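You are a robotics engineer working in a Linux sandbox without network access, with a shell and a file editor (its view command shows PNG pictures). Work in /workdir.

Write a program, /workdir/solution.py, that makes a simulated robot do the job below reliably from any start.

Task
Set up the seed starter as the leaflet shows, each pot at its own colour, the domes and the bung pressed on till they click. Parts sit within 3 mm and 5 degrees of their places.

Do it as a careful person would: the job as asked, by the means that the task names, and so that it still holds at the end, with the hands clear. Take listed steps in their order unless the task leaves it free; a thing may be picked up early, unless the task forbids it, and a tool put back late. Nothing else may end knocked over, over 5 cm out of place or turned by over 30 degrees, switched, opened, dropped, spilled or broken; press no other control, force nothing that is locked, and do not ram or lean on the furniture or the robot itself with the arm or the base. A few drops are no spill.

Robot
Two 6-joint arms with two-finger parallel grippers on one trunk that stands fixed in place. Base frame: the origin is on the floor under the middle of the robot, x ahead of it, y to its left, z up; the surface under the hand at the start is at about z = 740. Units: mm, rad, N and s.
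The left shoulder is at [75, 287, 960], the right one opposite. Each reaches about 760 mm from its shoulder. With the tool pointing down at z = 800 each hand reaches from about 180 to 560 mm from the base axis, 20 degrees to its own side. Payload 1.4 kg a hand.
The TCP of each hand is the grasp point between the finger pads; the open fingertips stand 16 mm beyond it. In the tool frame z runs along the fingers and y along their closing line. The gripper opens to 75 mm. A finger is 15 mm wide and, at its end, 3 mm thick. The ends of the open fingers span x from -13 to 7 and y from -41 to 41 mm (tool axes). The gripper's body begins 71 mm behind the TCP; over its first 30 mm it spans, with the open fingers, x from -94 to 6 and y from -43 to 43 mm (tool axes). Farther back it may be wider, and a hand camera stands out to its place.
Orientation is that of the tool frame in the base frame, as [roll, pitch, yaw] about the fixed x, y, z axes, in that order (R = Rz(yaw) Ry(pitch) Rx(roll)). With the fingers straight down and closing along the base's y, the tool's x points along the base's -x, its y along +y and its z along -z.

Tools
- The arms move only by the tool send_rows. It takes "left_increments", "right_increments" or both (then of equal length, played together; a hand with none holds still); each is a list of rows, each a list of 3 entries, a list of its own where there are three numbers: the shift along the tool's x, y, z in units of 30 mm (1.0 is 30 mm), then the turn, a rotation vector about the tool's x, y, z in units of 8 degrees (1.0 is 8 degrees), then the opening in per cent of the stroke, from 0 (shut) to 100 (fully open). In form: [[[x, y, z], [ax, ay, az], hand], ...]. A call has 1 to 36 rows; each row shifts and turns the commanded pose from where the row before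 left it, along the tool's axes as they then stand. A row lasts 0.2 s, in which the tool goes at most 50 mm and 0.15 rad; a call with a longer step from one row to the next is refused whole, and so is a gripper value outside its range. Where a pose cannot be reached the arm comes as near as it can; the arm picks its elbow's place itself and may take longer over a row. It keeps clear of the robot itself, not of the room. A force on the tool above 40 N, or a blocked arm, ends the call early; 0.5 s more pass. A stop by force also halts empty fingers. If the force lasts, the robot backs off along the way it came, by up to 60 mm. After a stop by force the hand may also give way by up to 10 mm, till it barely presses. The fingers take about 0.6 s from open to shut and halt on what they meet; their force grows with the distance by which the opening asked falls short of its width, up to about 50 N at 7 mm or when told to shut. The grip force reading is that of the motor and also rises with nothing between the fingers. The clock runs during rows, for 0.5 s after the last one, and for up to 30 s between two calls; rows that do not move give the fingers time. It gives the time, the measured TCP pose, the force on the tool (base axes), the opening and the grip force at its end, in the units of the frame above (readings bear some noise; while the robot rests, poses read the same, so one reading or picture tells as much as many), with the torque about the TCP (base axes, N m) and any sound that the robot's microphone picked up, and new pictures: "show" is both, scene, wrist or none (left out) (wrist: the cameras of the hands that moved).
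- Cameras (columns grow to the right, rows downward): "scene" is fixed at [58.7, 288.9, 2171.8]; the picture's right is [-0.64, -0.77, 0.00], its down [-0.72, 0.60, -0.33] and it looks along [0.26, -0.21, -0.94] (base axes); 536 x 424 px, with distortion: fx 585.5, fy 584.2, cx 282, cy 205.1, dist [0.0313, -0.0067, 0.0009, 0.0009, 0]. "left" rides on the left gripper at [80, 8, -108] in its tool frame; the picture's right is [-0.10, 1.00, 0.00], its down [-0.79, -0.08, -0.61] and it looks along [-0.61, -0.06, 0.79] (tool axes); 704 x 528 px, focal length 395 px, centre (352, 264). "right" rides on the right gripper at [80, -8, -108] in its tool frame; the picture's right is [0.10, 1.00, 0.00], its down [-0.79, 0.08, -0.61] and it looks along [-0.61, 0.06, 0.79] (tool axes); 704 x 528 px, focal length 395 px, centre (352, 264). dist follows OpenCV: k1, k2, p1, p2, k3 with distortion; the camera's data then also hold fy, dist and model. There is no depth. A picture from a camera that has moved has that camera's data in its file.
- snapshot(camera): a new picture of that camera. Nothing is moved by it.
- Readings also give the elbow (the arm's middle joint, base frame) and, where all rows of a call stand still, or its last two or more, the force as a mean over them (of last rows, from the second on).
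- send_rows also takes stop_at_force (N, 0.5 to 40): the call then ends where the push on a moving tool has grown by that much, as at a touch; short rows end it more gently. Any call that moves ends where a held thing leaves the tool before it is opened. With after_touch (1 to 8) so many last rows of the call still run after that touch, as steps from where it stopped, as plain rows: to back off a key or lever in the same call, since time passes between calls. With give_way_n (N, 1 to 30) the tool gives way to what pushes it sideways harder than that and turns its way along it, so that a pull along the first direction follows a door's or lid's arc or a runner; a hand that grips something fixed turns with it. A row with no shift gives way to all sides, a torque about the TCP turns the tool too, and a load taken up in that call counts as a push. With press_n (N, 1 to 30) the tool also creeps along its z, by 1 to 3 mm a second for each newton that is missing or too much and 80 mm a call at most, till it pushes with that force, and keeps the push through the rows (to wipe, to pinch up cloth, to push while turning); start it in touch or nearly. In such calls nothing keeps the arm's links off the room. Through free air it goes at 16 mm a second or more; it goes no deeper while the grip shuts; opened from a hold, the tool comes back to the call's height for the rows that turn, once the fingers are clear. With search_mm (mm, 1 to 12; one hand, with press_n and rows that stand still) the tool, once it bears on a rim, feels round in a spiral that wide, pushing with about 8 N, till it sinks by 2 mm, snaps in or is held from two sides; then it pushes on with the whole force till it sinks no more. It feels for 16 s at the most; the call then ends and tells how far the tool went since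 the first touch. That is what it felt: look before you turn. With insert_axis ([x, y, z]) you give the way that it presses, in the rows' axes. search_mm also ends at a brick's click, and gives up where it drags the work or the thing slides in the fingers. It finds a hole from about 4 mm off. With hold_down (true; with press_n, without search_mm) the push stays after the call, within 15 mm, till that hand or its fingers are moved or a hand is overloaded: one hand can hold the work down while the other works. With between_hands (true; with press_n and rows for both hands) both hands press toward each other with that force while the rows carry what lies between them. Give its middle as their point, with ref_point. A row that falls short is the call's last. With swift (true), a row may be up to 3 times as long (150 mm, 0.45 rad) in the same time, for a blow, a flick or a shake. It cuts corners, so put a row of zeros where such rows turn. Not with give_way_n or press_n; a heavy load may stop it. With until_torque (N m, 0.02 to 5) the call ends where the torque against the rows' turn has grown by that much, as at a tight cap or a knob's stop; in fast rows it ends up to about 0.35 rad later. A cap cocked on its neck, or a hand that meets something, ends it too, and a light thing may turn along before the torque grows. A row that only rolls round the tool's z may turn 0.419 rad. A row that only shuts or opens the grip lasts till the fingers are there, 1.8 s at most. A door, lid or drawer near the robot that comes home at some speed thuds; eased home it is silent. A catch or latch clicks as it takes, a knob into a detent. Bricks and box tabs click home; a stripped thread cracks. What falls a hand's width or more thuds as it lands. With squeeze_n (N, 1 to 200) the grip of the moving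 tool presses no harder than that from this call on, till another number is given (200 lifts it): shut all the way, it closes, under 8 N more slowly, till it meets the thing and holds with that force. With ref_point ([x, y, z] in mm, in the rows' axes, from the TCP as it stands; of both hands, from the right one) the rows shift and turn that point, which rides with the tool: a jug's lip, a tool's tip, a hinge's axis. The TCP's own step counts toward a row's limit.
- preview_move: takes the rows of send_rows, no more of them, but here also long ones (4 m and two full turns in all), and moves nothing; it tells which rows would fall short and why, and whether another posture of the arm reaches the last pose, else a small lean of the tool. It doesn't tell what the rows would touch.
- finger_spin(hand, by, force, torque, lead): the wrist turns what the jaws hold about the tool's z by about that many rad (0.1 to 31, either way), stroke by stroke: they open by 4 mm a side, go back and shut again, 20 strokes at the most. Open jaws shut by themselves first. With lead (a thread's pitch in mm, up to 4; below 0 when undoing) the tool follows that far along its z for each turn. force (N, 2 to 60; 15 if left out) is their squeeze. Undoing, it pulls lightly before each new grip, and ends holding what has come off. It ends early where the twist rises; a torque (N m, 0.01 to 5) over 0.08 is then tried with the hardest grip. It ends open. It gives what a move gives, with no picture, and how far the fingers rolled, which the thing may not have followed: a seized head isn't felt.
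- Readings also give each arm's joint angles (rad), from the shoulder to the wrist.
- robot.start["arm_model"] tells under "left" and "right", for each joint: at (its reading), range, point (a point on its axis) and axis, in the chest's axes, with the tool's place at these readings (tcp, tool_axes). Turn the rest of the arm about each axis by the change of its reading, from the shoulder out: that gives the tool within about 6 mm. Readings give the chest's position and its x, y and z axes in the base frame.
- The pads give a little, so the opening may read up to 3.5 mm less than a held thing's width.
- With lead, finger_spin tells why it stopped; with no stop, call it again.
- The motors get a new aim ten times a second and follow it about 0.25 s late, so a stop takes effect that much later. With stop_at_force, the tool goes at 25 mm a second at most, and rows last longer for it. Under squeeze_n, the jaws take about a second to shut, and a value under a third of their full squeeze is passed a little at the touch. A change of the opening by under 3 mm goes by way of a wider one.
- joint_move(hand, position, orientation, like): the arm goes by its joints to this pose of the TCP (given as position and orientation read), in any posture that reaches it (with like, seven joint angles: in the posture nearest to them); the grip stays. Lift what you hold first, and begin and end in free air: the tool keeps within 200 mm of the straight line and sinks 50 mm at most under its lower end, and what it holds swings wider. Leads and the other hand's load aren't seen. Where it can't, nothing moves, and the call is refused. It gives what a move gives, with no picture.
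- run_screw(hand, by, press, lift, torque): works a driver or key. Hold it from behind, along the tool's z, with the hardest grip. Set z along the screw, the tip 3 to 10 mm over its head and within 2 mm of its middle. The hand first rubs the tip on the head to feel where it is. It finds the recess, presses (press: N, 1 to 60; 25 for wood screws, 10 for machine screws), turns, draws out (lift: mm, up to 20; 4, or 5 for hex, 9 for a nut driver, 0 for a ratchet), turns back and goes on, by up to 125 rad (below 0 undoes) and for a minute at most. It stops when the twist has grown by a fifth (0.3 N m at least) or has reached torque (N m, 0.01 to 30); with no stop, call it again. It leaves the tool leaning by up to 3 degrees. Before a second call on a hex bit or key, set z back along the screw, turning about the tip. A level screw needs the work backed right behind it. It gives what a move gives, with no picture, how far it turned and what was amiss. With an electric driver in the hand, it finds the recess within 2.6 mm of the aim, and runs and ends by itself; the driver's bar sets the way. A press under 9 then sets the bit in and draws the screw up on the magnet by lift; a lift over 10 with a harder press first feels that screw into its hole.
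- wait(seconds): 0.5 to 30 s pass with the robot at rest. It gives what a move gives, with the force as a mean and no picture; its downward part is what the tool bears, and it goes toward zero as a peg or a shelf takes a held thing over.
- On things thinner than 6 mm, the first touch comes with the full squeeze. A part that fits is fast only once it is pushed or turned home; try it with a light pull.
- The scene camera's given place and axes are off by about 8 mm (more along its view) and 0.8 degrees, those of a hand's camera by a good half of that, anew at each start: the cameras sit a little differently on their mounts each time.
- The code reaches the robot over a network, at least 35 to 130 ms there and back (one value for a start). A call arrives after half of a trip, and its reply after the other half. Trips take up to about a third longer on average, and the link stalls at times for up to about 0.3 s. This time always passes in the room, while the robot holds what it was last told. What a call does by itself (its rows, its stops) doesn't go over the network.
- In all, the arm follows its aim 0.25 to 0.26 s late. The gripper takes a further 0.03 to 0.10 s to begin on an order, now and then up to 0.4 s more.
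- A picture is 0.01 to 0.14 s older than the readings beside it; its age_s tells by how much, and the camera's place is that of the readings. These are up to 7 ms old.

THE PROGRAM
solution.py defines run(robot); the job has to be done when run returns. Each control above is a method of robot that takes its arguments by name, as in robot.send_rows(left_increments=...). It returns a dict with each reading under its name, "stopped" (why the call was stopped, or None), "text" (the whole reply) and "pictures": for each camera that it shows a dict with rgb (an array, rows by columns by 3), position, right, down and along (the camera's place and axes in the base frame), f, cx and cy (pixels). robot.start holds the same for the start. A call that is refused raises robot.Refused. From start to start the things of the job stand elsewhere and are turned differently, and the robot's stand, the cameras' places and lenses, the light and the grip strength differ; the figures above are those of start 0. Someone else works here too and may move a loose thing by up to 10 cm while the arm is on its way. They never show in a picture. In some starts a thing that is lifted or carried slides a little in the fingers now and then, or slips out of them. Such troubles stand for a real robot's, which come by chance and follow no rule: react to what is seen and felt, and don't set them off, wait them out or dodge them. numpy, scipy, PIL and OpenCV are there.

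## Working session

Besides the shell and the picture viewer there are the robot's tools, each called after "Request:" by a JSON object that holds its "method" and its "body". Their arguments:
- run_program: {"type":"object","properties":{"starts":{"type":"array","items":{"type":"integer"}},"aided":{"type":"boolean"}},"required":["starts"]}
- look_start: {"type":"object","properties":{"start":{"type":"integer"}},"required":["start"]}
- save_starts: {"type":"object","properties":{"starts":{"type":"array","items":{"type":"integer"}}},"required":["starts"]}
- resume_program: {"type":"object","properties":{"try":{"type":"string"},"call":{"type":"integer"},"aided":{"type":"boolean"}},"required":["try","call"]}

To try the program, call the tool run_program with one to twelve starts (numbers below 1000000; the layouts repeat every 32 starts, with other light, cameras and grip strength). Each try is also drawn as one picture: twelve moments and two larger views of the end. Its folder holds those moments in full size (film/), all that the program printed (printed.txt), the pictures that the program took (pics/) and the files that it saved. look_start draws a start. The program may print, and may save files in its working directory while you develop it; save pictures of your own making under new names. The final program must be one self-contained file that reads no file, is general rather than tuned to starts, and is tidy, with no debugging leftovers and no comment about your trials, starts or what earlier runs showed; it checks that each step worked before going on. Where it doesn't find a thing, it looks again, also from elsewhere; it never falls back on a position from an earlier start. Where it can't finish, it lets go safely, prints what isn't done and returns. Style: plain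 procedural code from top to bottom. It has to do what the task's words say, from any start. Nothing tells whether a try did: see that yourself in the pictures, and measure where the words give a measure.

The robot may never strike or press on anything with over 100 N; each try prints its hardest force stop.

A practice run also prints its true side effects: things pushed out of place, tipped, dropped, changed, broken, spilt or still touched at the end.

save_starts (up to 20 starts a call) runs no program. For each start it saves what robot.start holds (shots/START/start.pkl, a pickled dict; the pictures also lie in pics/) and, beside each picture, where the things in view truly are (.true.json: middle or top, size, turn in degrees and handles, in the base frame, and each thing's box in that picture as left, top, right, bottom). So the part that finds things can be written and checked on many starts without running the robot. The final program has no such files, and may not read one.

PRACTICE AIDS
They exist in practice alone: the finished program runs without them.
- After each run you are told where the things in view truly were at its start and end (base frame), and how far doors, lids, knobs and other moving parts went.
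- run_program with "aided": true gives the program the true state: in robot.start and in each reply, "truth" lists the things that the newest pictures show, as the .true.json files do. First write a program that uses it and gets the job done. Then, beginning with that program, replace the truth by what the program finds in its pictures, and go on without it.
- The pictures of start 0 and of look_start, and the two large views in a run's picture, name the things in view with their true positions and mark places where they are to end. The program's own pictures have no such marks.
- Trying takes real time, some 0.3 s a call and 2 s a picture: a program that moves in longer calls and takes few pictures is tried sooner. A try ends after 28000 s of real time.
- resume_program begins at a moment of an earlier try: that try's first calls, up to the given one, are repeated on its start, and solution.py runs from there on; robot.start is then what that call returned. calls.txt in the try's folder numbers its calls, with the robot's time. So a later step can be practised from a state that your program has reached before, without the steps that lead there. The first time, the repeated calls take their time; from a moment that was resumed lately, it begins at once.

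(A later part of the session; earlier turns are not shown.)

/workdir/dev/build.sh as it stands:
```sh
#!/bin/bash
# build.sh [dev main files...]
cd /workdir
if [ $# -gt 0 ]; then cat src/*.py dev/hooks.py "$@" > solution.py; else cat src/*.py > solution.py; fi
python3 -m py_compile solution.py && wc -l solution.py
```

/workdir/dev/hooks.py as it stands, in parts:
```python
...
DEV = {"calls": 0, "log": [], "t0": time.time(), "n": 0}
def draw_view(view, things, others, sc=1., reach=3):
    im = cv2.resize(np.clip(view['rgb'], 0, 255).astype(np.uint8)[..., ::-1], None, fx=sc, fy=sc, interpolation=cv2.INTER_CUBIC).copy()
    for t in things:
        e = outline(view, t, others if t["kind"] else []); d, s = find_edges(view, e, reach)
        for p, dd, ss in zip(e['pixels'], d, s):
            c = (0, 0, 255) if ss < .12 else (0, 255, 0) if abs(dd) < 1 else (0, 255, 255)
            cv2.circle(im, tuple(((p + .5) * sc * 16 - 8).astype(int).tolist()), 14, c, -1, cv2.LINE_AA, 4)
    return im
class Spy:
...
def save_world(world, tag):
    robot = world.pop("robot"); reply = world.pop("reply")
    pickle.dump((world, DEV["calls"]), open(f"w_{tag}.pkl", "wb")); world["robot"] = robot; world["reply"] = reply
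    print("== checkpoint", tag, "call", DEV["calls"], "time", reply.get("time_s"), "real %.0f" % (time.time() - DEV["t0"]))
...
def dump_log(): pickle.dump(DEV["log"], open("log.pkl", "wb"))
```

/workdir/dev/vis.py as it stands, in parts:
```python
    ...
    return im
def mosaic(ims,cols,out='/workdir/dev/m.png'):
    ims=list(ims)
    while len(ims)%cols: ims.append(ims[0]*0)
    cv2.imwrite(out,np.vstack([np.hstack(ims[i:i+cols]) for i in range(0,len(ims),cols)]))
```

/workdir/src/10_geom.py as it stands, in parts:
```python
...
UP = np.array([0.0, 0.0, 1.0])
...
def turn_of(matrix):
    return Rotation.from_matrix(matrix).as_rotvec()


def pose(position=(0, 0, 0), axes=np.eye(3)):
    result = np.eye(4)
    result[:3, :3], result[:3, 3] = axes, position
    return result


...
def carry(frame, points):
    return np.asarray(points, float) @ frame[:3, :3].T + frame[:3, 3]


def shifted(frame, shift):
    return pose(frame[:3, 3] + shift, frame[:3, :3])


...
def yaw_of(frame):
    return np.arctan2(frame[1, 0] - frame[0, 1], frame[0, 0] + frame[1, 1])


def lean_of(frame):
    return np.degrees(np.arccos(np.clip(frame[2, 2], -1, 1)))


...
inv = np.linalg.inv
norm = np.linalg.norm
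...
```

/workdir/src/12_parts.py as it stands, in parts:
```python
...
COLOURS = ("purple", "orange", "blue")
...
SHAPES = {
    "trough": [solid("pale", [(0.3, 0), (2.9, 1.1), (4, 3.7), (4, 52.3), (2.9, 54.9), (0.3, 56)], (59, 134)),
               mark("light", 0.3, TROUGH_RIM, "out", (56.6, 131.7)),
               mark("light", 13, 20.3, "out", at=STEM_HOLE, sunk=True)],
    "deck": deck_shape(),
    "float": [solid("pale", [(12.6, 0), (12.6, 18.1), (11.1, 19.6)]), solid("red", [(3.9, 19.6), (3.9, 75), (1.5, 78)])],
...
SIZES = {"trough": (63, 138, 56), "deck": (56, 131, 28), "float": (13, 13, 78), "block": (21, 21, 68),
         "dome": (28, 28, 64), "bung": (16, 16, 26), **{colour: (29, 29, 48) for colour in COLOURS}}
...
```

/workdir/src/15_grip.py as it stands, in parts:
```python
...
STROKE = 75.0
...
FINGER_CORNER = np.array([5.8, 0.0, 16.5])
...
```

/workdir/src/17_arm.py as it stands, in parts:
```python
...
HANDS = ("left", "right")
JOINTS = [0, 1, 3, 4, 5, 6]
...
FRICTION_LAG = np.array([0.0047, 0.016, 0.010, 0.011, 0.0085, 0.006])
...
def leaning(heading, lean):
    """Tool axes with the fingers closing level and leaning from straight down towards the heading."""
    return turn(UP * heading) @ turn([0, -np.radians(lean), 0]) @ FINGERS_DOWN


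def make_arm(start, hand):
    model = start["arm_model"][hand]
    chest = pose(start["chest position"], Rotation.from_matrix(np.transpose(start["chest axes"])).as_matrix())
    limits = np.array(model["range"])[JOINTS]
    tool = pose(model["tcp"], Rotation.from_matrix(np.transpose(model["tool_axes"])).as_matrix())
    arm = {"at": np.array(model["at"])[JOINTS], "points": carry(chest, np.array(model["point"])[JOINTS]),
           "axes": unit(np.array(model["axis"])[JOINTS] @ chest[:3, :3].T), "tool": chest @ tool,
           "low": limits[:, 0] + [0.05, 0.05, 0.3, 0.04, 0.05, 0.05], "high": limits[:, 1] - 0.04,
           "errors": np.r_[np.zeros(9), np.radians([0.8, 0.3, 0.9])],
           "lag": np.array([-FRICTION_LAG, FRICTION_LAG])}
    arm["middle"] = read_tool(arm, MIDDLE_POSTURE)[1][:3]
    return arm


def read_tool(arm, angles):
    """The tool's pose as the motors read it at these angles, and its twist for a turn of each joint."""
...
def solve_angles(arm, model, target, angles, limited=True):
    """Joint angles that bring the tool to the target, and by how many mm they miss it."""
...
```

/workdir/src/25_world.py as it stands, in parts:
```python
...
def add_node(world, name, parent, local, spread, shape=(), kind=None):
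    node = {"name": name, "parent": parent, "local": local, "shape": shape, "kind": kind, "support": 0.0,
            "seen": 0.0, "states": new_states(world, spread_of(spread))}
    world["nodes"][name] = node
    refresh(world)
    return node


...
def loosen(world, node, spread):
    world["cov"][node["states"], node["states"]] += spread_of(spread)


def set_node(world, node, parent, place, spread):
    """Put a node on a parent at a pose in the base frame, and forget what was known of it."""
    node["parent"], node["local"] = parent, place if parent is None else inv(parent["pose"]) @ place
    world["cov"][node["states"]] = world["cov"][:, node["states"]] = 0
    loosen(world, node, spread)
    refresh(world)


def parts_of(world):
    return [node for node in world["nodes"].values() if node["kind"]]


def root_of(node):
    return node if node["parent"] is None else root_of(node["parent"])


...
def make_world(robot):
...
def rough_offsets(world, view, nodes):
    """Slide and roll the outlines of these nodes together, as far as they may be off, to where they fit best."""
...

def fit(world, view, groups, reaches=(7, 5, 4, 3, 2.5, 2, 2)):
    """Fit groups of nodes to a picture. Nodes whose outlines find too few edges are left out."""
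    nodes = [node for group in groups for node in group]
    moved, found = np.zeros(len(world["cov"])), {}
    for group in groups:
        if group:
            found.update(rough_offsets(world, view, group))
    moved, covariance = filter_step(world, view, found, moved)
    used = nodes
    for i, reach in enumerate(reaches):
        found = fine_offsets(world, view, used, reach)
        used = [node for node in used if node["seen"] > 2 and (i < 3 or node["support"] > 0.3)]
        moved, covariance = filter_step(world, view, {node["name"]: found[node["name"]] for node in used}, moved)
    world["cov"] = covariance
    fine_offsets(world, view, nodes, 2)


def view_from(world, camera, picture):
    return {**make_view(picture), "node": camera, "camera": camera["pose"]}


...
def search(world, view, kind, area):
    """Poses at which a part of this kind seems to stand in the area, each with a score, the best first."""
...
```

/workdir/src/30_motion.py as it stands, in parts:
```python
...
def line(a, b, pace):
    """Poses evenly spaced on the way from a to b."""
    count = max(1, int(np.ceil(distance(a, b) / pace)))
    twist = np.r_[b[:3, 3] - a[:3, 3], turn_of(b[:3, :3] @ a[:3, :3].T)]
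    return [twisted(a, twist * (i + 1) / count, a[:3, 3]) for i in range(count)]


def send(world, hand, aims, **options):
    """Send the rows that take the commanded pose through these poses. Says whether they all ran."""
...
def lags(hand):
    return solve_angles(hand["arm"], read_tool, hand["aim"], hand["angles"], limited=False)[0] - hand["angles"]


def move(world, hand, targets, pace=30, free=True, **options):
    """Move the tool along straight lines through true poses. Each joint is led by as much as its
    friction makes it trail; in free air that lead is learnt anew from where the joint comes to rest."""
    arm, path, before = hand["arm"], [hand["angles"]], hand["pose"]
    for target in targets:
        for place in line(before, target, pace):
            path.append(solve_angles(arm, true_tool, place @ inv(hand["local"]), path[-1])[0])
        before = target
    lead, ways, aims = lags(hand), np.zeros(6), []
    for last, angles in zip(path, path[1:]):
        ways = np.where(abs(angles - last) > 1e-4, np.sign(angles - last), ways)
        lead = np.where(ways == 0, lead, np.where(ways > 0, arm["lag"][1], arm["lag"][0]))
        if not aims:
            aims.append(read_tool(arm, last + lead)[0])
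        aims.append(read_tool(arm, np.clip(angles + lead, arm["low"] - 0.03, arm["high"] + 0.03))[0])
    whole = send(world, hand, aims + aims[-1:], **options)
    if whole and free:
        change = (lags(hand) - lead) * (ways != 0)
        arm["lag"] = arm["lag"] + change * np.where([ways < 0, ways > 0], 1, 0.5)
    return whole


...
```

```bash
cd /workdir; cat > dev/e3.py <<'EOF'
def run(robot):
    robot = Spy(robot); world = make_world(robot)
    name = "right"; hand = world["nodes"][name]; arm = hand["arm"]
    move(world, hand, [pose((540, -50, 900), leaning(.45, 28))])
    A = hand["reading"].copy(); send(world, hand, [A] * 3)
    rad = np.array([np.cos(.47), np.sin(.47), 0]); tan = np.cross(UP, rad); B = np.array([rad, tan, UP])
    for j, st, n in ((2, -.7, 24), (0, .7, 18)):
        print("axis", j)
        for k in list(range(1, n + 1)) + list(range(n - 1, -1, -1)):
            send(world, hand, [shifted(A, B[j] * k * st)])
            r = world["reply"]
            print("  c %.1f" % (k * st), "p", B @ (hand["reading"][:3, 3] - A[:3, 3]), "c", (solve_angles(arm, read_tool, hand["aim"], hand["angles"])[0]*1e3).round(0), "q", np.array(r["right_joint angles"])[JOINTS] * 1e3, r["right_force"])
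    dump_log()
EOF
dev/build.sh dev/e3.py
```

```text
829 solution.py
```

Request:
{"method": "run_program", "body": {"starts": [5]}}

```text
start 5: the program ran to its end; ended at 73 s after 86 calls; force stops 0; side effects: none; picture: runs/009_start5/film.png
truly, at the start (base frame, mm): seed starter trough middle [552.0, 67.0, 768.0], turned -92.0 degrees; water level float middle [450.0, -185.0, 787.0], turned -90.0 degrees; seed starter deck middle [592.0, 369.0, 762.0], turned -90.0 degrees; purple starter pot middle [468.0, 279.0, 772.0], turned -90.0 degrees; compost block middle [535.0, -145.0, 782.0], turned -90.0 degrees; orange starter pot middle [468.0, 459.0, 772.0], turned -90.0 degrees; compost block middle [535.0, -230.0, 782.0], turned -40.0 degrees; blue starter pot middle [468.0, 369.0, 772.0], turned -90.0 degrees; compost block middle [535.0, -315.0, 782.0], turned 10.0 degrees; seedling dome middle [623.0, -145.0, 780.0], turned -90.0 degrees; seedling dome middle [623.0, -230.0, 780.0], turned -90.0 degrees; seedling dome middle [623.0, -315.0, 780.0], turned -90.0 degrees; filler bung middle [450.0, -275.0, 761.0], turned -90.0 degrees; seed dome board middle [535.0, -230.0, 747.0], turned -90.0 degrees
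truly, at the end (base frame, mm): seed starter trough middle [552.0, 67.0, 768.0], turned -92.0 degrees; water level float middle [450.0, -185.0, 787.0], turned -90.0 degrees; seed starter deck middle [592.0, 369.0, 762.0], turned -90.0 degrees; purple starter pot middle [468.0, 279.0, 772.0], turned -90.0 degrees; orange starter pot middle [468.0, 459.0, 772.0], turned -90.0 degrees; compost block middle [535.0, -230.0, 782.0], turned -40.0 degrees; blue starter pot middle [468.0, 369.0, 772.0], turned -90.0 degrees; compost block middle [535.0, -315.0, 782.0], turned 10.0 degrees; seedling dome middle [623.0, -145.0, 780.0], turned -90.0 degrees; seedling dome middle [623.0, -230.0, 780.0], turned -90.0 degrees; seedling dome middle [623.0, -315.0, 780.0], turned -90.0 degrees; filler bung middle [450.0, -275.0, 761.0], turned -90.0 degrees; seed dome board middle [535.0, -230.0, 747.0], turned -90.0 degrees; seed starter leaflet middle [791.0, 3.0, 873.0], turned -92.0 degrees; seed pot board middle [540.0, 369.0, 744.0], turned -90.0 degrees
] [-5.3, -1.7, -1.1]
  c 11.9 p [12.1 -0.7  6.7] c [ 482.  892.  860.  884. 1586.   33.] q [ 480.  867.  883.  869. 1585.   33.] [-5.1, -2.1, -1.0]
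  c 12.6 p [12.9  0.2  6.8] c [ 482.  896.  852.  887. 1586.   33.] q [ 482.  876.  867.  878. 1585.   33.] [-8.0, -4.6, -2.1]
  c 11.9 p [12.9 -0.7  7.1] c [ 482.  892.  860.  884. 1586.   33.] q [ 480.  874.  867.  878. 1585.   33.] [-2.0, -1.3, 0.2]
  c 11.2 p [12.9 -0.7  7. ] c [ 482.  887.  869.  880. 1586.   33.] q [ 480.  876.  867.  878. 1585.   33.] [-2.2, -0.6, -0.8]
  c 10.5 p [11.1 -0.6  3.5] c [ 482.  883.  877.  876. 1586.   33.] q [ 480.  876.  878.  874. 1585.   33.] [1.0, 0.1, 0.4]
  c 9.8 p [10.9 -0.6  3.1] c [ 482.  878.  885.  873. 1586.   33.] q [ 480.  876.  878.  874. 1585.   33.] [1.9, 0.9, 0.6]
  c 9.1 p [ 9.1 -0.2  0.2] c [ 482.  874.  893.  869. 1586.   33.] q [ 482.  876.  888.  874. 1585.   33.] [3.3, 1.5, 0.4]
  c 8.4 p [ 9.1 -0.5  0.1] c [ 482.  870.  901.  866. 1586.   33.] q [ 480.  876.  888.  874. 1585.   33.] [2.4, 0.8, 0.2]
  c 7.7 p [ 6.1 -0.8 -5.3] c [ 482.  865.  908.  862. 1586.   33.] q [ 480.  876.  906.  869. 1585.   33.] [3.3, 2.2, 1.3]
  c 7.0 p [ 5.7 -0.5 -7.4] c [ 482.  861.  916.  859. 1586.   33.] q [ 480.  876.  913.  866. 1585.   33.] [5.1, 2.8, 0.9]
  c 6.3 p [ 4.8 -0.2 -8.8] c [ 482.  857.  923.  856. 1586.   33.] q [ 482.  874.  922.  862. 1585.   33.] [4.6, 3.6, 0.1]
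  c 5.6 p [ 3.7 -1.  -8.8] c [ 482.  853.  931.  852. 1586.   33.] q [ 480.  869.  929.  857. 1585.   33.] [8.2, 4.4, 0.5]
  c 4.9 p [ 3.4 -0.7 -9.7] c [ 482.  849.  938.  849. 1586.   34.] q [ 480.  869.  932.  857. 1585.   33.] [4.4, 2.4, -0.1]
  c 4.2 p [ 2.  -0.5 -9.6] c [ 482.  844.  946.  846. 1586.   34.] q [ 482.  862.  946.  852. 1585.   33.] [4.9, 3.2, 1.0]
  c 3.5 p [ 1.9 -0.4 -9.6] c [ 482.  840.  953.  843. 1586.   34.] q [ 482.  862.  946.  852. 1585.   33.] [3.9, 1.4, 1.4]
  c 2.8 p [ 1.2 -0.7 -9.6] c [ 482.  836.  960.  839. 1586.   34.] q [ 480.  857.  955.  848. 1585.   33.] [4.5, 2.7, 1.2]
  c 2.1 p [ 0.6 -0.9 -9.7] c [ 482.  832.  967.  836. 1586.   34.] q [ 480.  852.  962.  845. 1585.   33.] [4.0, 2.2, -0.6]
  c 1.4 p [-0.  -0.9 -9.6] c [ 482.  828.  974.  833. 1586.   34.] q [ 480.  848.  969.  841. 1585.   33.] [4.7, 2.6, 1.4]
  c 0.7 p [-1.1 -0.1 -9.1] c [ 482.  824.  981.  830. 1586.   34.] q [ 482.  841.  981.  836. 1585.   33.] [7.8, 4.3, 1.0]
  c 0.0 p [-1.2 -0.6 -9.5] c [ 482.  820.  988.  827. 1586.   34.] q [ 482.  841.  981.  836. 1585.   33.] [4.8, 2.4, -0.2]
```

```bash
cd /workdir; head -50 runs/009_start5/printed.txt | cut -c1-260
```

```text
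axis 2
  c -0.7 p [ 0.4 -0.9  0.9] c [ 482.  820.  991.  824. 1586.   34.] q [ 480.  817.  993.  824. 1585.   33.] [4.7, 2.6, 0.7]
  c -1.4 p [ 0.3 -1.2  0.5] c [ 482.  820.  994.  822. 1586.   34.] q [ 480.  817.  993.  824. 1585.   33.] [-0.6, -0.8, -0.2]
  c -2.1 p [ 0.3 -0.9  0.5] c [ 482.  820.  996.  819. 1586.   34.] q [ 480.  817.  993.  824. 1585.   33.] [1.6, 0.5, 0.7]
  c -2.8 p [ 0.3 -0.9  0.4] c [ 482.  820.  999.  816. 1586.   34.] q [ 480.  817.  993.  824. 1585.   33.] [1.0, 0.9, 0.6]
  c -3.5 p [ 0.3 -0.8  0.3] c [ 482.  821. 1002.  813. 1586.   34.] q [ 480.  817.  993.  824. 1585.   33.] [0.3, -0.3, 0.1]
  c -4.2 p [ 0.5 -0.7  0.3] c [ 482.  821. 1005.  811. 1586.   34.] q [ 480.  819.  993.  822. 1585.   33.] [0.0, 0.7, 1.4]
  c -4.9 p [-0.5 -0.6 -3.2] c [ 482.  821. 1007.  808. 1586.   34.] q [ 480.  819. 1005.  813. 1585.   33.] [1.8, 0.9, 1.2]
  c -5.6 p [-0.4 -0.9 -3.4] c [ 482.  821. 1010.  805. 1586.   34.] q [ 480.  819. 1005.  813. 1585.   33.] [1.9, 0.3, 0.0]
  c -6.3 p [-0.  -0.7 -3.6] c [ 482.  821. 1013.  802. 1586.   34.] q [ 480.  819. 1005.  810. 1585.   33.] [1.9, 1.2, 0.5]
  c -7.0 p [-0.  -0.8 -3.5] c [ 482.  821. 1015.  800. 1586.   34.] q [ 480.  819. 1005.  812. 1585.   33.] [1.6, 0.2, 1.4]
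  c -7.7 p [ 0.5 -0.8 -3.6] c [ 482.  821. 1018.  797. 1586.   34.] q [ 480.  819. 1007.  808. 1585.   33.] [0.9, 0.8, 1.4]
  c -8.4 p [ 0.5 -0.8 -3.6] c [ 482.  821. 1020.  794. 1586.   34.] q [ 480.  819. 1007.  808. 1585.   33.] [0.9, 0.8, 0.9]
  c -9.1 p [ 0.2 -0.9 -5.1] c [ 482.  821. 1023.  792. 1586.   34.] q [ 480.  819. 1012.  803. 1585.   33.] [2.6, -0.3, 1.4]
  c -9.8 p [ 0.3 -0.7 -5.2] c [ 482.  821. 1025.  789. 1586.   34.] q [ 480.  819. 1012.  801. 1585.   33.] [2.4, 0.5, 0.5]
  c -10.5 p [ 0.2 -0.7 -5.2] c [ 482.  822. 1028.  786. 1586.   34.] q [ 480.  819. 1012.  801. 1585.   33.] [1.5, 0.7, 1.1]
  c -11.2 p [ 0.2 -0.3 -7.5] c [ 482.  822. 1030.  784. 1586.   34.] q [ 482.  819. 1019.  796. 1585.   33.] [-2.8, -1.0, 0.3]
  c -11.9 p [-0.1 -0.4 -9.2] c [ 482.  822. 1033.  781. 1586.   34.] q [ 482.  819. 1026.  791. 1585.   33.] [-3.4, -2.3, 0.0]
  c -12.6 p [-0.  -0.5 -9. ] c [ 482.  822. 1035.  778. 1586.   34.] q [ 480.  819. 1026.  791. 1585.   33.] [0.9, 0.3, 0.4]
  c -13.3 p [-0.  -0.5 -9.1] c [ 482.  822. 1038.  776. 1586.   34.] q [ 480.  819. 1026.  791. 1585.   33.] [0.8, 1.3, 0.4]
  c -14.0 p [ 0.6 -0.6 -8.9] c [ 482.  822. 1040.  773. 1586.   34.] q [ 482.  819. 1026.  787. 1585.   33.] [1.0, 0.4, 0.4]
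  c -14.7 p [ 0.5 -0.6 -8.9] c [ 482.  823. 1043.  770. 1586.   34.] q [ 482.  819. 1026.  787. 1585.   33.] [2.0, 0.2, 0.8]
  c -15.4 p [  0.2  -0.1 -10.5] c [ 482.  823. 1045.  768. 1586.   34.] q [ 482.  820. 1031.  782. 1585.   33.] [-2.3, -1.7, 0.5]
  c -16.1 p [  1.1  -0.5 -10.1] c [ 482.  823. 1048.  765. 1586.   34.] q [ 482.  820. 1031.  778. 1585.   33.] [-0.3, 0.5, 1.8]
  c -16.8 p [  1.1  -0.5 -10.1] c [ 482.  823. 1050.  763. 1586.   34.] q [ 482.  820. 1031.  778. 1585.   33.] [1.1, 0.0, 1.0]
  c -16.1 p [  1.   -0.4 -10.2] c [ 482.  823. 1048.  765. 1586.   34.] q [ 482.  820. 1031.  778. 1585.   33.] [0.5, 0.6, 0.5]
  c -15.4 p [  1.   -0.7 -10.2] c [ 482.  823. 1045.  768. 1586.   34.] q [ 480.  820. 1031.  778. 1585.   33.] [-0.4, 0.1, 0.5]
  c -14.7 p [  1.   -0.7 -10.2] c [ 482.  823. 1043.  770. 1586.   34.] q [ 480.  820. 1031.  778. 1585.   33.] [0.1, -0.3, 0.1]
  c -14.0 p [  1.   -0.7 -10.2] c [ 482.  822. 1040.  773. 1586.   34.] q [ 480.  820. 1031.  780. 1585.   33.] [-2.4, -1.2, -0.7]
  c -13.3 p [  1.   -0.6 -10.1] c [ 482.  822. 1038.  776. 1586.   34.] q [ 480.  819. 1031.  780. 1585.   33.] [-1.4, -2.1, 0.8]
  c -12.6 p [  1.   -0.6 -10.2] c [ 482.  822. 1035.  778. 1586.   34.] q [ 480.  820. 1031.  778. 1585.   33.] [-1.9, -0.7, -0.5]
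  c -11.9 p [  1.   -0.3 -10.3] c [ 482.  822. 1033.  781. 1586.   34.] q [ 482.  820. 1031.  780. 1585.   33.] [-2.9, -1.5, -1.2]
  c -11.2 p [  1.   -0.3 -10.1] c [ 482.  822. 1030.  784. 1586.   34.] q [ 482.  819. 1031.  780. 1585.   33.] [-3.0, -1.8, 0.4]
  c -10.5 p [ 0.8 -0.  -9.4] c [ 482.  821. 1028.  786. 1586.   34.] q [ 482.  819. 1030.  784. 1585.   33.] [-1.6, -2.0, -1.8]
  c -9.8 p [ 0.9 -0.9 -9.5] c [ 482.  821. 1025.  789. 1586.   34.] q [ 480.  819. 1030.  784. 1585.   33.] [-2.9, -2.2, -0.8]
  c -9.1 p [ 0.5 -0.7 -9.5] c [ 482.  821. 1023.  792. 1586.   34.] q [ 480.  819. 1030.  785. 1585.   33.] [-2.9, -1.5, -1.1]
  c -8.4 p [ 0.4  0.1 -8.9] c [ 482.  821. 1020.  794. 1586.   34.] q [ 482.  820. 1025.  791. 1585.   33.] [-6.3, -3.5, -2.6]
  c -7.7 p [ 0.6 -0.8 -7.9] c [ 482.  821. 1018.  797. 1586.   34.] q [ 480.  819. 1023.  791. 1585.   33.] [-3.0, -1.8, -0.3]
  c -7.0 p [ 0.7 -0.  -8.2] c [ 482.  821. 1015.  800. 1586.   34.] q [ 482.  819. 1023.  791. 1585.   33.] [-5.7, -4.1, -2.0]
  c -6.3 p [ 0.2 -0.7 -7.5] c [ 482.  821. 1013.  802. 1586.   34.] q [ 480.  819. 1021.  792. 1585.   33.] [-2.7, -1.5, -1.5]
  c -5.6 p [-0.  -0.2 -7.1] c [ 482.  821. 1010.  805. 1586.   34.] q [ 482.  819. 1019.  796. 1585.   33.] [0.2, -0.2, 0.3]
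  c -4.9 p [ 0.3 -0.4 -5.7] c [ 482.  821. 1007.  808. 1586.   34.] q [ 482.  819. 1016.  801. 1585.   33.] [2.1, 0.5, -0.3]
  c -4.2 p [ 0.3 -0.5 -5.9] c [ 482.  821. 1005.  811. 1586.   34.] q [ 480.  819. 1016.  801. 1585.   33.] [-1.1, -1.2, -0.5]
  c -3.5 p [-0.3  0.3 -5.7] c [ 482.  820. 1002.  813. 1586.   34.] q [ 482.  819. 1014.  803. 1585.   33.] [0.2, -0.1, -0.3]
  c -2.8 p [-0.3 -0.3 -5.9] c [ 482.  820.  999.  816. 1586.   34.] q [ 482.  819. 1014.  803. 1585.   33.] [-2.4, -1.4, -0.9]
  c -2.1 p [-0.  -0.3 -4.3] c [ 482.  820.  997.  819. 1586.   34.] q [ 482.  819. 1009.  808. 1585.   33.] [-2.9, -2.1, -0.7]
  c -1.4 p [-0.  -0.7 -4.1] c [ 482.  820.  994.  822. 1586.   34.] q [ 480.  819. 1009.  808. 1585.   33.] [-3.0, -1.7, -1.3]
  c -0.7 p [ 0.4 -0.5 -1.1] c [ 482.  820.  991.  824. 1586.   34.] q [ 480.  819.  998.  817. 1585.   33.] [1.0, 0.8, -0.2]
  c -0.0 p [ 0.3 -0.6 -1.3] c [ 482.  820.  988.  827. 1586.   34.] q [ 480.  819.  998.  817. 1585.   33.] [-2.2, -1.1, -0.4]
axis 0
```

```bash
cd /workdir; python3 - <<'EOF'
import re
s=open('src/30_motion.py').read()
i=s.index('def move(')
s=s[:i]+'''def move(world, hand, targets, pace=30, **options):
    """Move the tool along straight lines through true poses, and ease it in at the end.
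    Each joint is led by as much as its friction makes it trail."""
    arm, path, places = hand["arm"], [hand["angles"]], [hand["pose"]]
    for target in targets:
        places += line(places[-1], target, pace)
    places[-1:] = line(places[-2], places[-1], 12)
    for place in places[1:]:
        path.append(solve_angles(arm, true_tool, place @ inv(hand["local"]), path[-1])[0])
    lead, aims = lags(hand), []
    for last, angles in zip(path, path[1:]):
        moving = (abs(angles - last) > 1e-4) & (abs(np.array(path) - last).max(0) > FRICTION_LAG / 4)
        lead = np.where(moving, FRICTION_LAG * np.sign(angles - last), lead)
        if not aims:
            aims.append(read_tool(arm, last + lead)[0])
        aims.append(read_tool(arm, np.clip(angles + lead, arm["low"] - 0.03, arm["high"] + 0.03))[0])
    return send(world, hand, aims, **options)


def set_grip(world, hand, opening, **options):
    hand["grip"] = float(np.clip(100 * opening / STROKE, 0, 100))
    return send(world, hand, [hand["aim"]] * 3, **options)
'''
open('src/30_motion.py','w').write(s)
s=open('src/17_arm.py').read()
s=s.replace(''',
           "lag": np.array([-FRICTION_LAG, FRICTION_LAG])}''','}')
open('src/17_arm.py','w').write(s)
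s=open('src/25_world.py').read()
s=s.replace('''def fit(world, view, groups, reaches=(7, 5, 4, 3, 2.5, 2, 2)):
    """Fit groups of nodes to a picture. Nodes whose outlines find too few edges are left out."""
    nodes = [node for group in groups for node in group]
    moved, found = np.zeros(len(world["cov"])), {}
    for group in groups:
        if group:
            found.update(rough_offsets(world, view, group))
''','''def fit(world, view, groups, rough=True, reaches=(7, 5, 4, 3, 2.5, 2, 2)):
    """Fit groups of nodes to a picture. Nodes whose outlines find too few edges are left out."""
    nodes = [node for group in groups for node in group]
    moved, found = np.zeros(len(world["cov"])), {}
    for group in groups:
        if group and rough:
            found.update(rough_offsets(world, view, group))
''')
open('src/25_world.py','w').write(s)
EOF
cat > src/35_look.py <<'EOF'


# ---------------------------------------------------------------- looking

KIT = ("trough", "deck", *COLOURS, "bung", "block", "block", "block", "dome", "dome", "dome", "float")
WORK_AREA = (280, 720, -480, 600)


def take_view(world, hand=None):
    """A new picture from a hand's camera, or from the scene camera."""
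    if hand is None:
        return view_from(world, world["nodes"]["scene camera"], world["robot"].snapshot(camera="scene")["pictures"]["scene"])
    send(world, hand, [hand["aim"]], show="wrist")
    return view_from(world, hand["camera"], world["reply"]["pictures"][hand["name"]])


def look(world, hand, parts):
    """Take a picture with this hand and fit these parts to it, in groups that move together."""
    view = take_view(world, hand)
    groups = {}
    for part in parts:
        groups.setdefault(root_of(part)["name"] if "arm" in root_of(part) else "table", []).append(part)
    fit(world, view, list(groups.values()))
    return view


def rest_pose(hand):
    return pose((270, 450 * hand["side"], 970), leaning(0.5 * hand["side"], 5))


def learn_camera(world, hand):
    """Find how a hand's camera sits on its mount from the edges of the open fingers over the bare table."""
    for x, y in ((330, 130), (300, 220), (330, 60)):
        move(world, hand, [pose((x, y * hand["side"], 900), leaning(-0.5 * hand["side"], -10))])
        loosen(world, hand["camera"], (2, 2, 4, 0, 0, 0))
        fit(world, take_view(world, hand), [[finger] for finger in hand["fingers"]])
        if min(finger["support"] for finger in hand["fingers"]) > 0.7:
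            break


def overlap(kind, place, other):
    """Whether a part of this kind at this pose would stand where another part is."""
    (small, small_place), (large, large_place) = sorted([(kind, place), (other["kind"], other["pose"])],
                                                        key=lambda pair: SIZES[pair[0]][1])
    offset = (inv(large_place) @ small_place)[:2, 3]
    return (abs(offset) < np.add(SIZES[large][:2], 0.4 * SIZES[small][0])).all()


def survey(world):
    view = take_view(world)
    for kind in dict.fromkeys(KIT):
        count = 0
        for score, place in search(world, view, kind, WORK_AREA):
            if count < KIT.count(kind) and score > 0.2 and not any(overlap(kind, place, other) for other in parts_of(world)):
                count += 1
                name = f"{kind} {count}" if KIT.count(kind) > 1 else kind
                add_node(world, name, None, place, (50, 50, 0.3, 0.1, 0.1, 5 if SIZES[kind][1] > 100 else 0), SHAPES[kind], kind)
    fit(world, view, [parts_of(world)], rough=False, reaches=(3, 2.5, 2, 2, 2))
EOF
cat >> dev/hooks.py <<'EOF'
_fit = fit
def fit(world, view, groups, *a, **k):
    nodes = [n for g in groups for n in g]
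    before = {n["name"]: inv(view["node"]["pose"]) @ n["pose"] for n in nodes}
    t = time.time()
    result = _fit(world, view, groups, *a, **k)
    DEV["n"] += 1
    view["camera"] = view["node"]["pose"]
    others = [world["nodes"][h] for h in HANDS] + [p for p in parts_of(world) if not p.get("lost")]
    scene = view["node"]["name"].startswith("scene")
    im = draw_view(view, nodes, others, 2. if scene else 1.5)
    name = f"v{DEV['calls']:03d}_{view['node']['name'][:5].strip()}"
    while os.path.exists(name + ".jpg"): name += "x"
    cv2.imwrite(name + ".jpg", im if scene else im[::-1, ::-1], [cv2.IMWRITE_JPEG_QUALITY, 88])
    print(f"  fit {name} {time.time()-t:.1f}s", " ".join(f"{n['name']}:{n['support']:.2f}/{n['seen']:.0f}/{norm((inv(view['camera']) @ n['pose'] - before[n['name']])[:3, 3]):.1f}" for n in nodes if n["seen"] > 2))
    return result
TRUE_NAME = {'seed starter trough': 'trough', 'water level float': 'float', 'seed starter deck': 'deck', 'purple starter pot': 'purple', 'orange starter pot': 'orange', 'blue starter pot': 'blue', 'compost block': 'block', 'seedling dome': 'dome', 'filler bung': 'bung'}
def compare(world):
    T = DEV.get("truth") or []
    if isinstance(T, dict): T = T.get("things", T)
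    out = []
    for p in parts_of(world):
        c = carry(p["pose"], [0, 0, SIZES[p["kind"]][2] / 2])
        m = [t for t in T if TRUE_NAME.get(t["name"]) == p["kind"]]
        if m:
            t = min(m, key=lambda t: norm(np.array(t["centre"]) - c))
            out.append(f"{p['name']} {c - t['centre']} tilt {lean_of(p['pose']):.1f}/{t['tilt']}" + (f" yaw {np.degrees(yaw_of(p['pose'])) - 90 - t['yaw']:.1f}" if p["kind"] in ("deck", "trough") else ""))
    print("  vs truth:", "; ".join(out))
def rel(a, b):
    m = inv(b["pose"] if isinstance(b, dict) else b) @ (a["pose"] if isinstance(a, dict) else a)
    return f"{m[:3,3].round(1)} rot {np.degrees(turn_of(m[:3,:3])).round(1)}"
EOF
cat > dev/e4.py <<'EOF'
def grasp_pose(place, heading, lean, tip, at=(0, 0)):
    axes = leaning(heading, lean)
    pad = carry(place, [*at, tip]) + UP * (axes @ ([0, 0, 10] - FINGER_CORNER))[2]
    return pose(pad - axes @ [0, 0, 10], axes)
def heading_to(hand, point):
    x, y = (point - hand["arm"]["points"][0])[:2]
    return np.arctan2(y, x)
def view_pose(hand, point, heading, lean=30, away=330, below=16):
    axes = leaning(heading, lean)
    down = np.radians(52.3 - lean + below)
    eye = point - away * np.array([np.cos(heading) * np.cos(down), np.sin(heading) * np.cos(down), -np.sin(down)])
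    return pose(eye - axes @ [80, 0, -108], axes)
def run(robot):
    robot = Spy(robot); world = make_world(robot); N = world["nodes"]; L, R = N["left"], N["right"]
    for hand in (L, R):
        learn_camera(world, hand)
        move(world, hand, [rest_pose(hand)])
    survey(world); compare(world)
    P = lambda *names: [p for p in parts_of(world) if p["kind"] in names]
    for hand, point, hd, ln in ((R, (500, -200, 770), .3, 15), (R, (550, -40, 770), .7, 25), (L, (520, 350, 770), 0, 15), (L, (550, 100, 770), -.5, 25)):
        move(world, hand, [view_pose(hand, np.array(point), hd, ln, 380, 10)])
        look(world, hand, parts_of(world)); compare(world)
        if point[0] == 550: move(world, hand, [pose((330, 300 * hand["side"], 950), leaning(0, 10))])
    save_world(world, "seen")
    part = N["float"]; hd = heading_to(R, part["pose"][:3, 3])
    set_grip(world, R, 50)
    for up in (60, 25, 0):
        T = shifted(grasp_pose(part["pose"], hd, 25, 45), UP * up)
        move(world, R, [T]); print("arrive", rel(R, T)); look(world, R, parts_of(world)); compare(world)
        print("after look", rel(R, shifted(grasp_pose(part["pose"], hd, 25, 45), UP * up)))
    save_world(world, "at")
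    DEV["text"] = True
    set_grip(world, R, 0, squeeze_n=25); print(world["reply"]["right_opening"], world["reply"]["right_grip_force"])
    set_node(world, part, R, part["pose"], (1.5, 1.5, 1, 2, 2, 0)); print("in hand", rel(part, R))
    look(world, R, parts_of(world)); print("in hand", rel(part, R))
    move(world, R, [shifted(R["pose"], UP * 20), shifted(R["pose"], UP * 85)], pace=15); loosen(world, part, (1, 1, 1, 2, 2, 0))
    look(world, R, parts_of(world)); print("in hand", rel(part, R)); compare(world)
    save_world(world, "held")
    dump_log()
EOF
dev/build.sh dev/e4.py
```

```text
940 solution.py
```

Request:
{"method": "run_program", "body": {"starts": [5], "aided": true}}

```text
start 5: the program ran to its end; ended at 62 s after 28 calls; force stops 0; side effects: seed float is still touched; picture: runs/010_start5/film.png
truly, at the start (base frame, mm): seed starter trough middle [552.0, 67.0, 768.0], turned -92.0 degrees; water level float middle [450.0, -185.0, 787.0], turned -90.0 degrees; seed starter deck middle [592.0, 369.0, 762.0], turned -90.0 degrees; purple starter pot middle [468.0, 279.0, 772.0], turned -90.0 degrees; compost block middle [535.0, -145.0, 782.0], turned -90.0 degrees; orange starter pot middle [468.0, 459.0, 772.0], turned -90.0 degrees; compost block middle [535.0, -230.0, 782.0], turned -40.0 degrees; blue starter pot middle [468.0, 369.0, 772.0], turned -90.0 degrees; compost block middle [535.0, -315.0, 782.0], turned 10.0 degrees; seedling dome middle [623.0, -145.0, 780.0], turned -90.0 degrees; seedling dome middle [623.0, -230.0, 780.0], turned -90.0 degrees; seedling dome middle [623.0, -315.0, 780.0], turned -90.0 degrees; filler bung middle [450.0, -275.0, 761.0], turned -90.0 degrees; seed dome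 board middle [535.0, -230.0, 747.0], turned -90.0 degrees
truly, at the end (base frame, mm): seed starter trough middle [552.0, 67.0, 768.0], turned -92.0 degrees; water level float middle [449.0, -185.0, 870.0], turned -90.0 degrees; seed starter deck middle [592.0, 369.0, 762.0], turned -90.0 degrees; purple starter pot middle [468.0, 279.0, 772.0], turned -90.0 degrees; compost block middle [535.0, -145.0, 782.0], turned -90.0 degrees; orange starter pot middle [468.0, 459.0, 772.0], turned -90.0 degrees; compost block middle [535.0, -230.0, 782.0], turned -40.0 degrees; blue starter pot middle [468.0, 369.0, 772.0], turned -90.0 degrees; compost block middle [535.0, -315.0, 782.0], turned 10.0 degrees; seedling dome middle [623.0, -145.0, 780.0], turned -90.0 degrees; seedling dome middle [623.0, -230.0, 780.0], turned -90.0 degrees; seedling dome middle [623.0, -315.0, 780.0], turned -90.0 degrees; filler bung middle [450.0, -275.0, 761.0], turned -90.0 degrees; seed dome board middle [535.0, -230.0, 747.0], turned -90.0 degrees; seed pot board middle [540.0, 369.0, 744.0], turned -90.0 degrees; orange t-shirt middle [271.0, 611.0, 751.0], its own corners (two of the hem, then the upper outer ends) [[390.0, 635.0, 753.0], [388.0, 570.0, 749.0], [302.0, 541.0, 749.0], [303.0, 684.0, 751.0]], the middle of its top edge [396.0, 614.0, 748.0], 27% lying open
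0. ] tilt 0.0/0; dome 2 [-1.2  0.4 -0.1] tilt 0.0/0; dome 3 [-1.   0.3 -0. ] tilt 0.0/0; float [-0.7  0.6  0. ] tilt 0.0/0
after look [2.3 0.3 1.4] rot [ 0.   0.3 -0.2]
arrive [ 2.3 -1.1  1.3] rot [-0.   0.5  0.4]
  fit v024_right 0.9s trough:0.74/121/3.3 deck:0.36/4/4.8 bung:0.97/61/2.0 block 1:0.94/69/2.6 block 2:0.56/47/2.6 block 3:0.71/54/2.6 dome 1:0.84/100/3.2 dome 2:0.89/144/3.2 dome 3:0.94/5/3.1 float:0.91/94/2.0
  vs truth: trough [0.2 0.2 0.2] tilt 0.0/0 yaw -0.2; deck [ 0.9  2.6 -0.1] tilt 0.1/0 yaw -0.2; purple [ 0.6  2.8 -0.2] tilt 0.0/0; orange [ 1.   2.9 -0. ] tilt 0.0/0; blue [0.7 2.7 0. ] tilt 0.0/0; bung [-1.4  0.5  0.1] tilt 0.0/0; block 1 [-0.6  0.2 -0. ] tilt 0.0/0; block 2 [-1.   0.1  0. ] tilt 0.0/0; block 3 [-1.5  0.3  0. ] tilt 0.0/0; dome 1 [-0.8 -0.1  0. ] tilt 0.0/0; dome 2 [-1.4 -0.  -0.1] tilt 0.0/0; dome 3 [-1.1 -0.1 -0. ] tilt 0.0/0; float [-0.9  0.3  0. ] tilt 0.0/0
after look [2.3 1.  1.2] rot [-0.1  0.5  0. ]
== checkpoint at call 24 time 52.8 real 45
   call 25 send_rows None ["right joints allow a turn about the tool's z of: [2.094, -2.094]"]
6.6 43.8
in hand [19.  -0.8 56.6] rot [  22.1 -154.    -5. ]
   call 26 send_rows None ["right joints allow a turn about the tool's z of: [2.094, -2.094]"]
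  fit v026_right 0.9s trough:0.64/172/0.8 deck:0.55/3/1.3 bung:0.93/61/0.6 block 1:1.00/6/0.6 block 2:0.71/81/0.6 block 3:0.70/53/0.7 dome 1:0.69/4/0.7 dome 2:0.90/144/0.8 dome 3:0.91/56/0.7 float:0.82/61/1.0
in hand [18.6 -0.3 57.2] rot [  22.2 -155.2   -5.1]
   call 27 send_rows None ["right joints allow a turn about the tool's z of: [2.094, -2.094]"]
   call 28 send_rows None ["right joints allow a turn about the tool's z of: [2.094, -2.094]"]
  fit v028_right 0.7s trough:0.76/226/1.3 deck:0.92/19/1.6 bung:1.00/10/0.8 block 1:0.95/30/1.1 block 2:0.80/70/1.0 block 3:0.88/79/0.9 dome 1:0.86/65/1.2 dome 2:0.82/148/1.1 dome 3:0.89/108/1.2 float:0.90/61/1.4
in hand [17.6  0.  58. ] rot [  22.3 -155.3   -4.8]
  vs truth: trough [0.1 0.1 0.2] tilt 0.0/0 yaw -0.2; deck [ 1.   2.4 -0.1] tilt 0.1/0 yaw -0.2; purple [ 0.6  2.7 -0.2] tilt 0.0/0; orange [ 1.   2.7 -0. ] tilt 0.0/0; blue [0.7 2.6 0. ] tilt 0.0/0; bung [-1.5  0.5  0.1] tilt 0.0/0; block 1 [-0.7  0.1 -0. ] tilt 0.0/0; block 2 [-1.2  0.   0. ] tilt 0.0/0; block 3 [-1.6  0.2  0.1] tilt 0.0/0; dome 1 [-0.9 -0.2  0. ] tilt 0.0/0; dome 2 [-1.4 -0.1 -0.1] tilt 0.0/0; dome 3 [-1.2 -0.3 -0.1] tilt 0.0/0; float [-0.5  1.  -0.7] tilt 0.9/1
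== checkpoint held call 28 time 61.7 real 55
```

```bash
cd /workdir; grep -v "vs truth" runs/010_start5/printed.txt | cut -c1-260; grep "vs truth" runs/010_start5/printed.txt | head -3 | cut -c1-500; ls runs/010_start5; cat > dev/sheet.py <<'EOF'
import sys, cv2, numpy as np
# sheet.py cols width files...
cols,w=int(sys.argv[1]),int(sys.argv[2]); ims=[]
for f in sys.argv[3:]:
    im=cv2.imread(f)
    if f.endswith(('left.png','right.png')): im=im[::-1,::-1].copy()
    im=cv2.resize(im,(w,w*3//4),interpolation=cv2.INTER_AREA if w<im.shape[1] else cv2.INTER_CUBIC)
    cv2.putText(im,f.split('/')[-1][:-4],(4,16),0,0.55,(0,255,255),1); ims.append(im)
while len(ims)%cols: ims.append(ims[0]*0)
cv2.imwrite('/workdir/dev/m.png',np.vstack([np.hstack(ims[i:i+cols]) for i in range(0,len(ims),cols)]))
EOF
python3 dev/sheet.py 3 640 runs/010_start5/v*.jpg
```

```text
  fit v002_left 0.4s left finger 1:0.91/44/6.6 left finger -1:1.00/44/6.7
  fit v005_right 0.4s right finger 1:1.00/44/3.2 right finger -1:0.98/44/3.2
  fit v007_scene 0.3s trough:0.80/97/3.2 deck:0.61/128/3.8 purple:0.93/40/2.9 orange:0.89/37/3.6 blue:0.95/38/2.9 bung:0.93/10/3.9 block 1:1.00/14/3.3 block 2:0.97/14/3.5 block 3:0.90/14/3.5 dome 1:0.77/45/3.6 dome 2:0.76/45/4.2 dome 3:0.78/45/3.5 float:0.90/1
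  fit v009_right 1.5s trough:0.83/122/10.5 deck:0.99/109/26.0 purple:1.00/16/22.1 bung:0.91/33/6.7 block 1:0.90/42/1.1 block 2:0.93/44/4.5 block 3:0.82/47/8.8 dome 1:0.89/95/1.9 dome 2:0.73/42/9.4 dome 3:0.93/89/5.5 float:0.95/50/2.8
  fit v011_right 1.1s trough:0.87/164/3.2 deck:0.98/20/4.1 purple:1.00/63/4.0 orange:0.92/42/4.6 blue:0.98/47/4.3 block 1:0.94/59/3.3 block 2:0.74/73/3.5 block 3:1.00/3/3.9 dome 1:0.82/130/3.4 dome 2:0.77/63/4.1 dome 3:0.80/141/3.7 float:1.00/53/3.3
  fit v014_left 1.2s trough:0.67/140/40.3 deck:0.99/260/14.8 purple:0.88/98/17.3 orange:0.93/109/2.4 blue:0.95/102/8.3 dome 1:0.42/44/63.5
  fit v016_left 1.1s trough:0.64/203/8.3 deck:0.98/196/8.2 purple:0.92/94/8.0 bung:0.90/25/10.4 block 1:1.00/19/8.9 block 2:0.74/33/9.5 block 3:0.89/30/10.1 dome 2:1.00/6/9.6 float:0.78/49/9.9
== checkpoint seen call 17 time 41.9 real 34
arrive [ 1.1 -0.9  1.5] rot [ 0.3  0.2 -0. ]
  fit v020_right 1.0s trough:0.79/186/2.6 deck:0.93/9/3.3 bung:0.95/18/1.8 block 1:0.89/62/2.2 block 2:0.70/73/2.1 block 3:0.85/84/2.0 dome 1:0.85/113/2.3 dome 2:0.82/146/2.1 dome 3:0.76/76/2.2 float:0.90/88/2.0
after look [-0.4  0.1  1.3] rot [0.1 0.  0.1]
arrive [2.8 0.4 1.5] rot [-0.2  0.3 -0.2]
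  fit v022_right 0.9s trough:0.78/147/0.7 deck:0.66/7/1.6 bung:0.94/47/0.8 block 1:0.92/65/0.5 block 2:0.63/60/0.7 block 3:0.82/66/1.0 dome 1:0.82/107/0.6 dome 2:0.89/141/1.0 dome 3:1.00/13/0.7 float:0.96/93/0.6
after look [2.3 0.3 1.4] rot [ 0.   0.3 -0.2]
arrive [ 2.3 -1.1  1.3] rot [-0.   0.5  0.4]
  fit v024_right 0.9s trough:0.74/121/3.3 deck:0.36/4/4.8 bung:0.97/61/2.0 block 1:0.94/69/2.6 block 2:0.56/47/2.6 block 3:0.71/54/2.6 dome 1:0.84/100/3.2 dome 2:0.89/144/3.2 dome 3:0.94/5/3.1 float:0.91/94/2.0
after look [2.3 1.  1.2] rot [-0.1  0.5  0. ]
== checkpoint at call 24 time 52.8 real 45
   call 25 send_rows None ["right joints allow a turn about the tool's z of: [2.094, -2.094]"]
6.6 43.8
in hand [19.  -0.8 56.6] rot [  22.1 -154.    -5. ]
   call 26 send_rows None ["right joints allow a turn about the tool's z of: [2.094, -2.094]"]
  fit v026_right 0.9s trough:0.64/172/0.8 deck:0.55/3/1.3 bung:0.93/61/0.6 block 1:1.00/6/0.6 block 2:0.71/81/0.6 block 3:0.70/53/0.7 dome 1:0.69/4/0.7 dome 2:0.90/144/0.8 dome 3:0.91/56/0.7 float:0.82/61/1.0
in hand [18.6 -0.3 57.2] rot [  22.2 -155.2   -5.1]
   call 27 send_rows None ["right joints allow a turn about the tool's z of: [2.094, -2.094]"]
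   call 28 send_rows None ["right joints allow a turn about the tool's z of: [2.094, -2.094]"]
  fit v028_right 0.7s trough:0.76/226/1.3 deck:0.92/19/1.6 bung:1.00/10/0.8 block 1:0.95/30/1.1 block 2:0.80/70/1.0 block 3:0.88/79/0.9 dome 1:0.86/65/1.2 dome 2:0.82/148/1.1 dome 3:0.89/108/1.2 float:0.90/61/1.4
in hand [17.6  0.  58. ] rot [  22.3 -155.3   -4.8]
== checkpoint held call 28 time 61.7 real 55
  vs truth: trough [3.6 6.3 0. ] tilt 0.0/0 yaw -0.2; deck [3.3 7.2 0. ] tilt 0.0/0 yaw -0.1; purple [ 2.3  6.4 -0. ] tilt 0.0/0; orange [ 3.1  7.3 -0. ] tilt 0.0/0; blue [ 2.4  6.7 -0. ] tilt 0.0/0; bung [ 1.5  6.5 -0. ] tilt 0.0/0; block 1 [ 2.5  5.7 -0. ] tilt 0.0/0; block 2 [ 2.2  5.9 -0. ] tilt 0.0/0; block 3 [ 1.8  6.  -0. ] tilt 0.0/0; dome 1 [ 2.7  5.4 -0. ] tilt 0.0/0; dome 2 [ 1.9  5.4 -0. ] tilt 0.0/0; dome 3 [ 2.4  5.9 -0. ] tilt 0.0/0; float [ 0.8  6.5 -0. ] tilt 0.0/0
  vs truth: trough [3.  3.9 0. ] tilt 0.0/0 yaw -0.2; deck [ 3.   4.2 -0. ] tilt 0.0/0 yaw -0.1; purple [2.1 3.7 0. ] tilt 0.0/0; orange [ 2.8  4.3 -0. ] tilt 0.0/0; blue [ 2.1  3.9 -0. ] tilt 0.0/0; bung [ 1.6  3.7 -0. ] tilt 0.0/0; block 1 [2.2 3.6 0. ] tilt 0.0/0; block 2 [ 2.   3.5 -0. ] tilt 0.0/0; block 3 [ 1.7  3.5 -0. ] tilt 0.0/0; dome 1 [ 2.1  3.3 -0. ] tilt 0.0/0; dome 2 [1.7 3.1 0. ] tilt 0.0/0; dome 3 [ 2.   3.2 -0. ] tilt 0.0/0; float [2.1 3.8 0. ] tilt 0.0/0
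  vs truth: trough [1.6 5.2 0. ] tilt 0.0/0 yaw -0.0; deck [ 0.7  6.  -0. ] tilt 0.0/0 yaw 0.0; purple [0.3 5.2 0. ] tilt 0.0/0; orange [ 0.3  5.8 -0. ] tilt 0.0/0; blue [0.1 5.5 0. ] tilt 0.0/0; bung [ 1.3  4.9 -0. ] tilt 0.0/0; block 1 [1.4 5.  0. ] tilt 0.0/0; block 2 [ 1.5  5.  -0. ] tilt 0.0/0; block 3 [ 1.4  5.  -0. ] tilt 0.0/0; dome 1 [1.3 5.1 0. ] tilt 0.0/0; dome 2 [1.3 5.1 0. ] tilt 0.0/0; dome 3 [ 1.4  5.  -0. ] tilt 0.0/0; float [1.4 4.8 0. ] tilt 0.0/0
calls.txt
film
film.png
log.pkl
pics
printed.txt
solution.py
v002_left.jpg
v005_right.jpg
v007_scene.jpg
v009_right.jpg
v011_right.jpg
v014_left.jpg
v016_left.jpg
v020_right.jpg
v022_right.jpg
v024_right.jpg
v026_right.jpg
v028_right.jpg
w_at.pkl
w_held.pkl
w_seen.pkl
```

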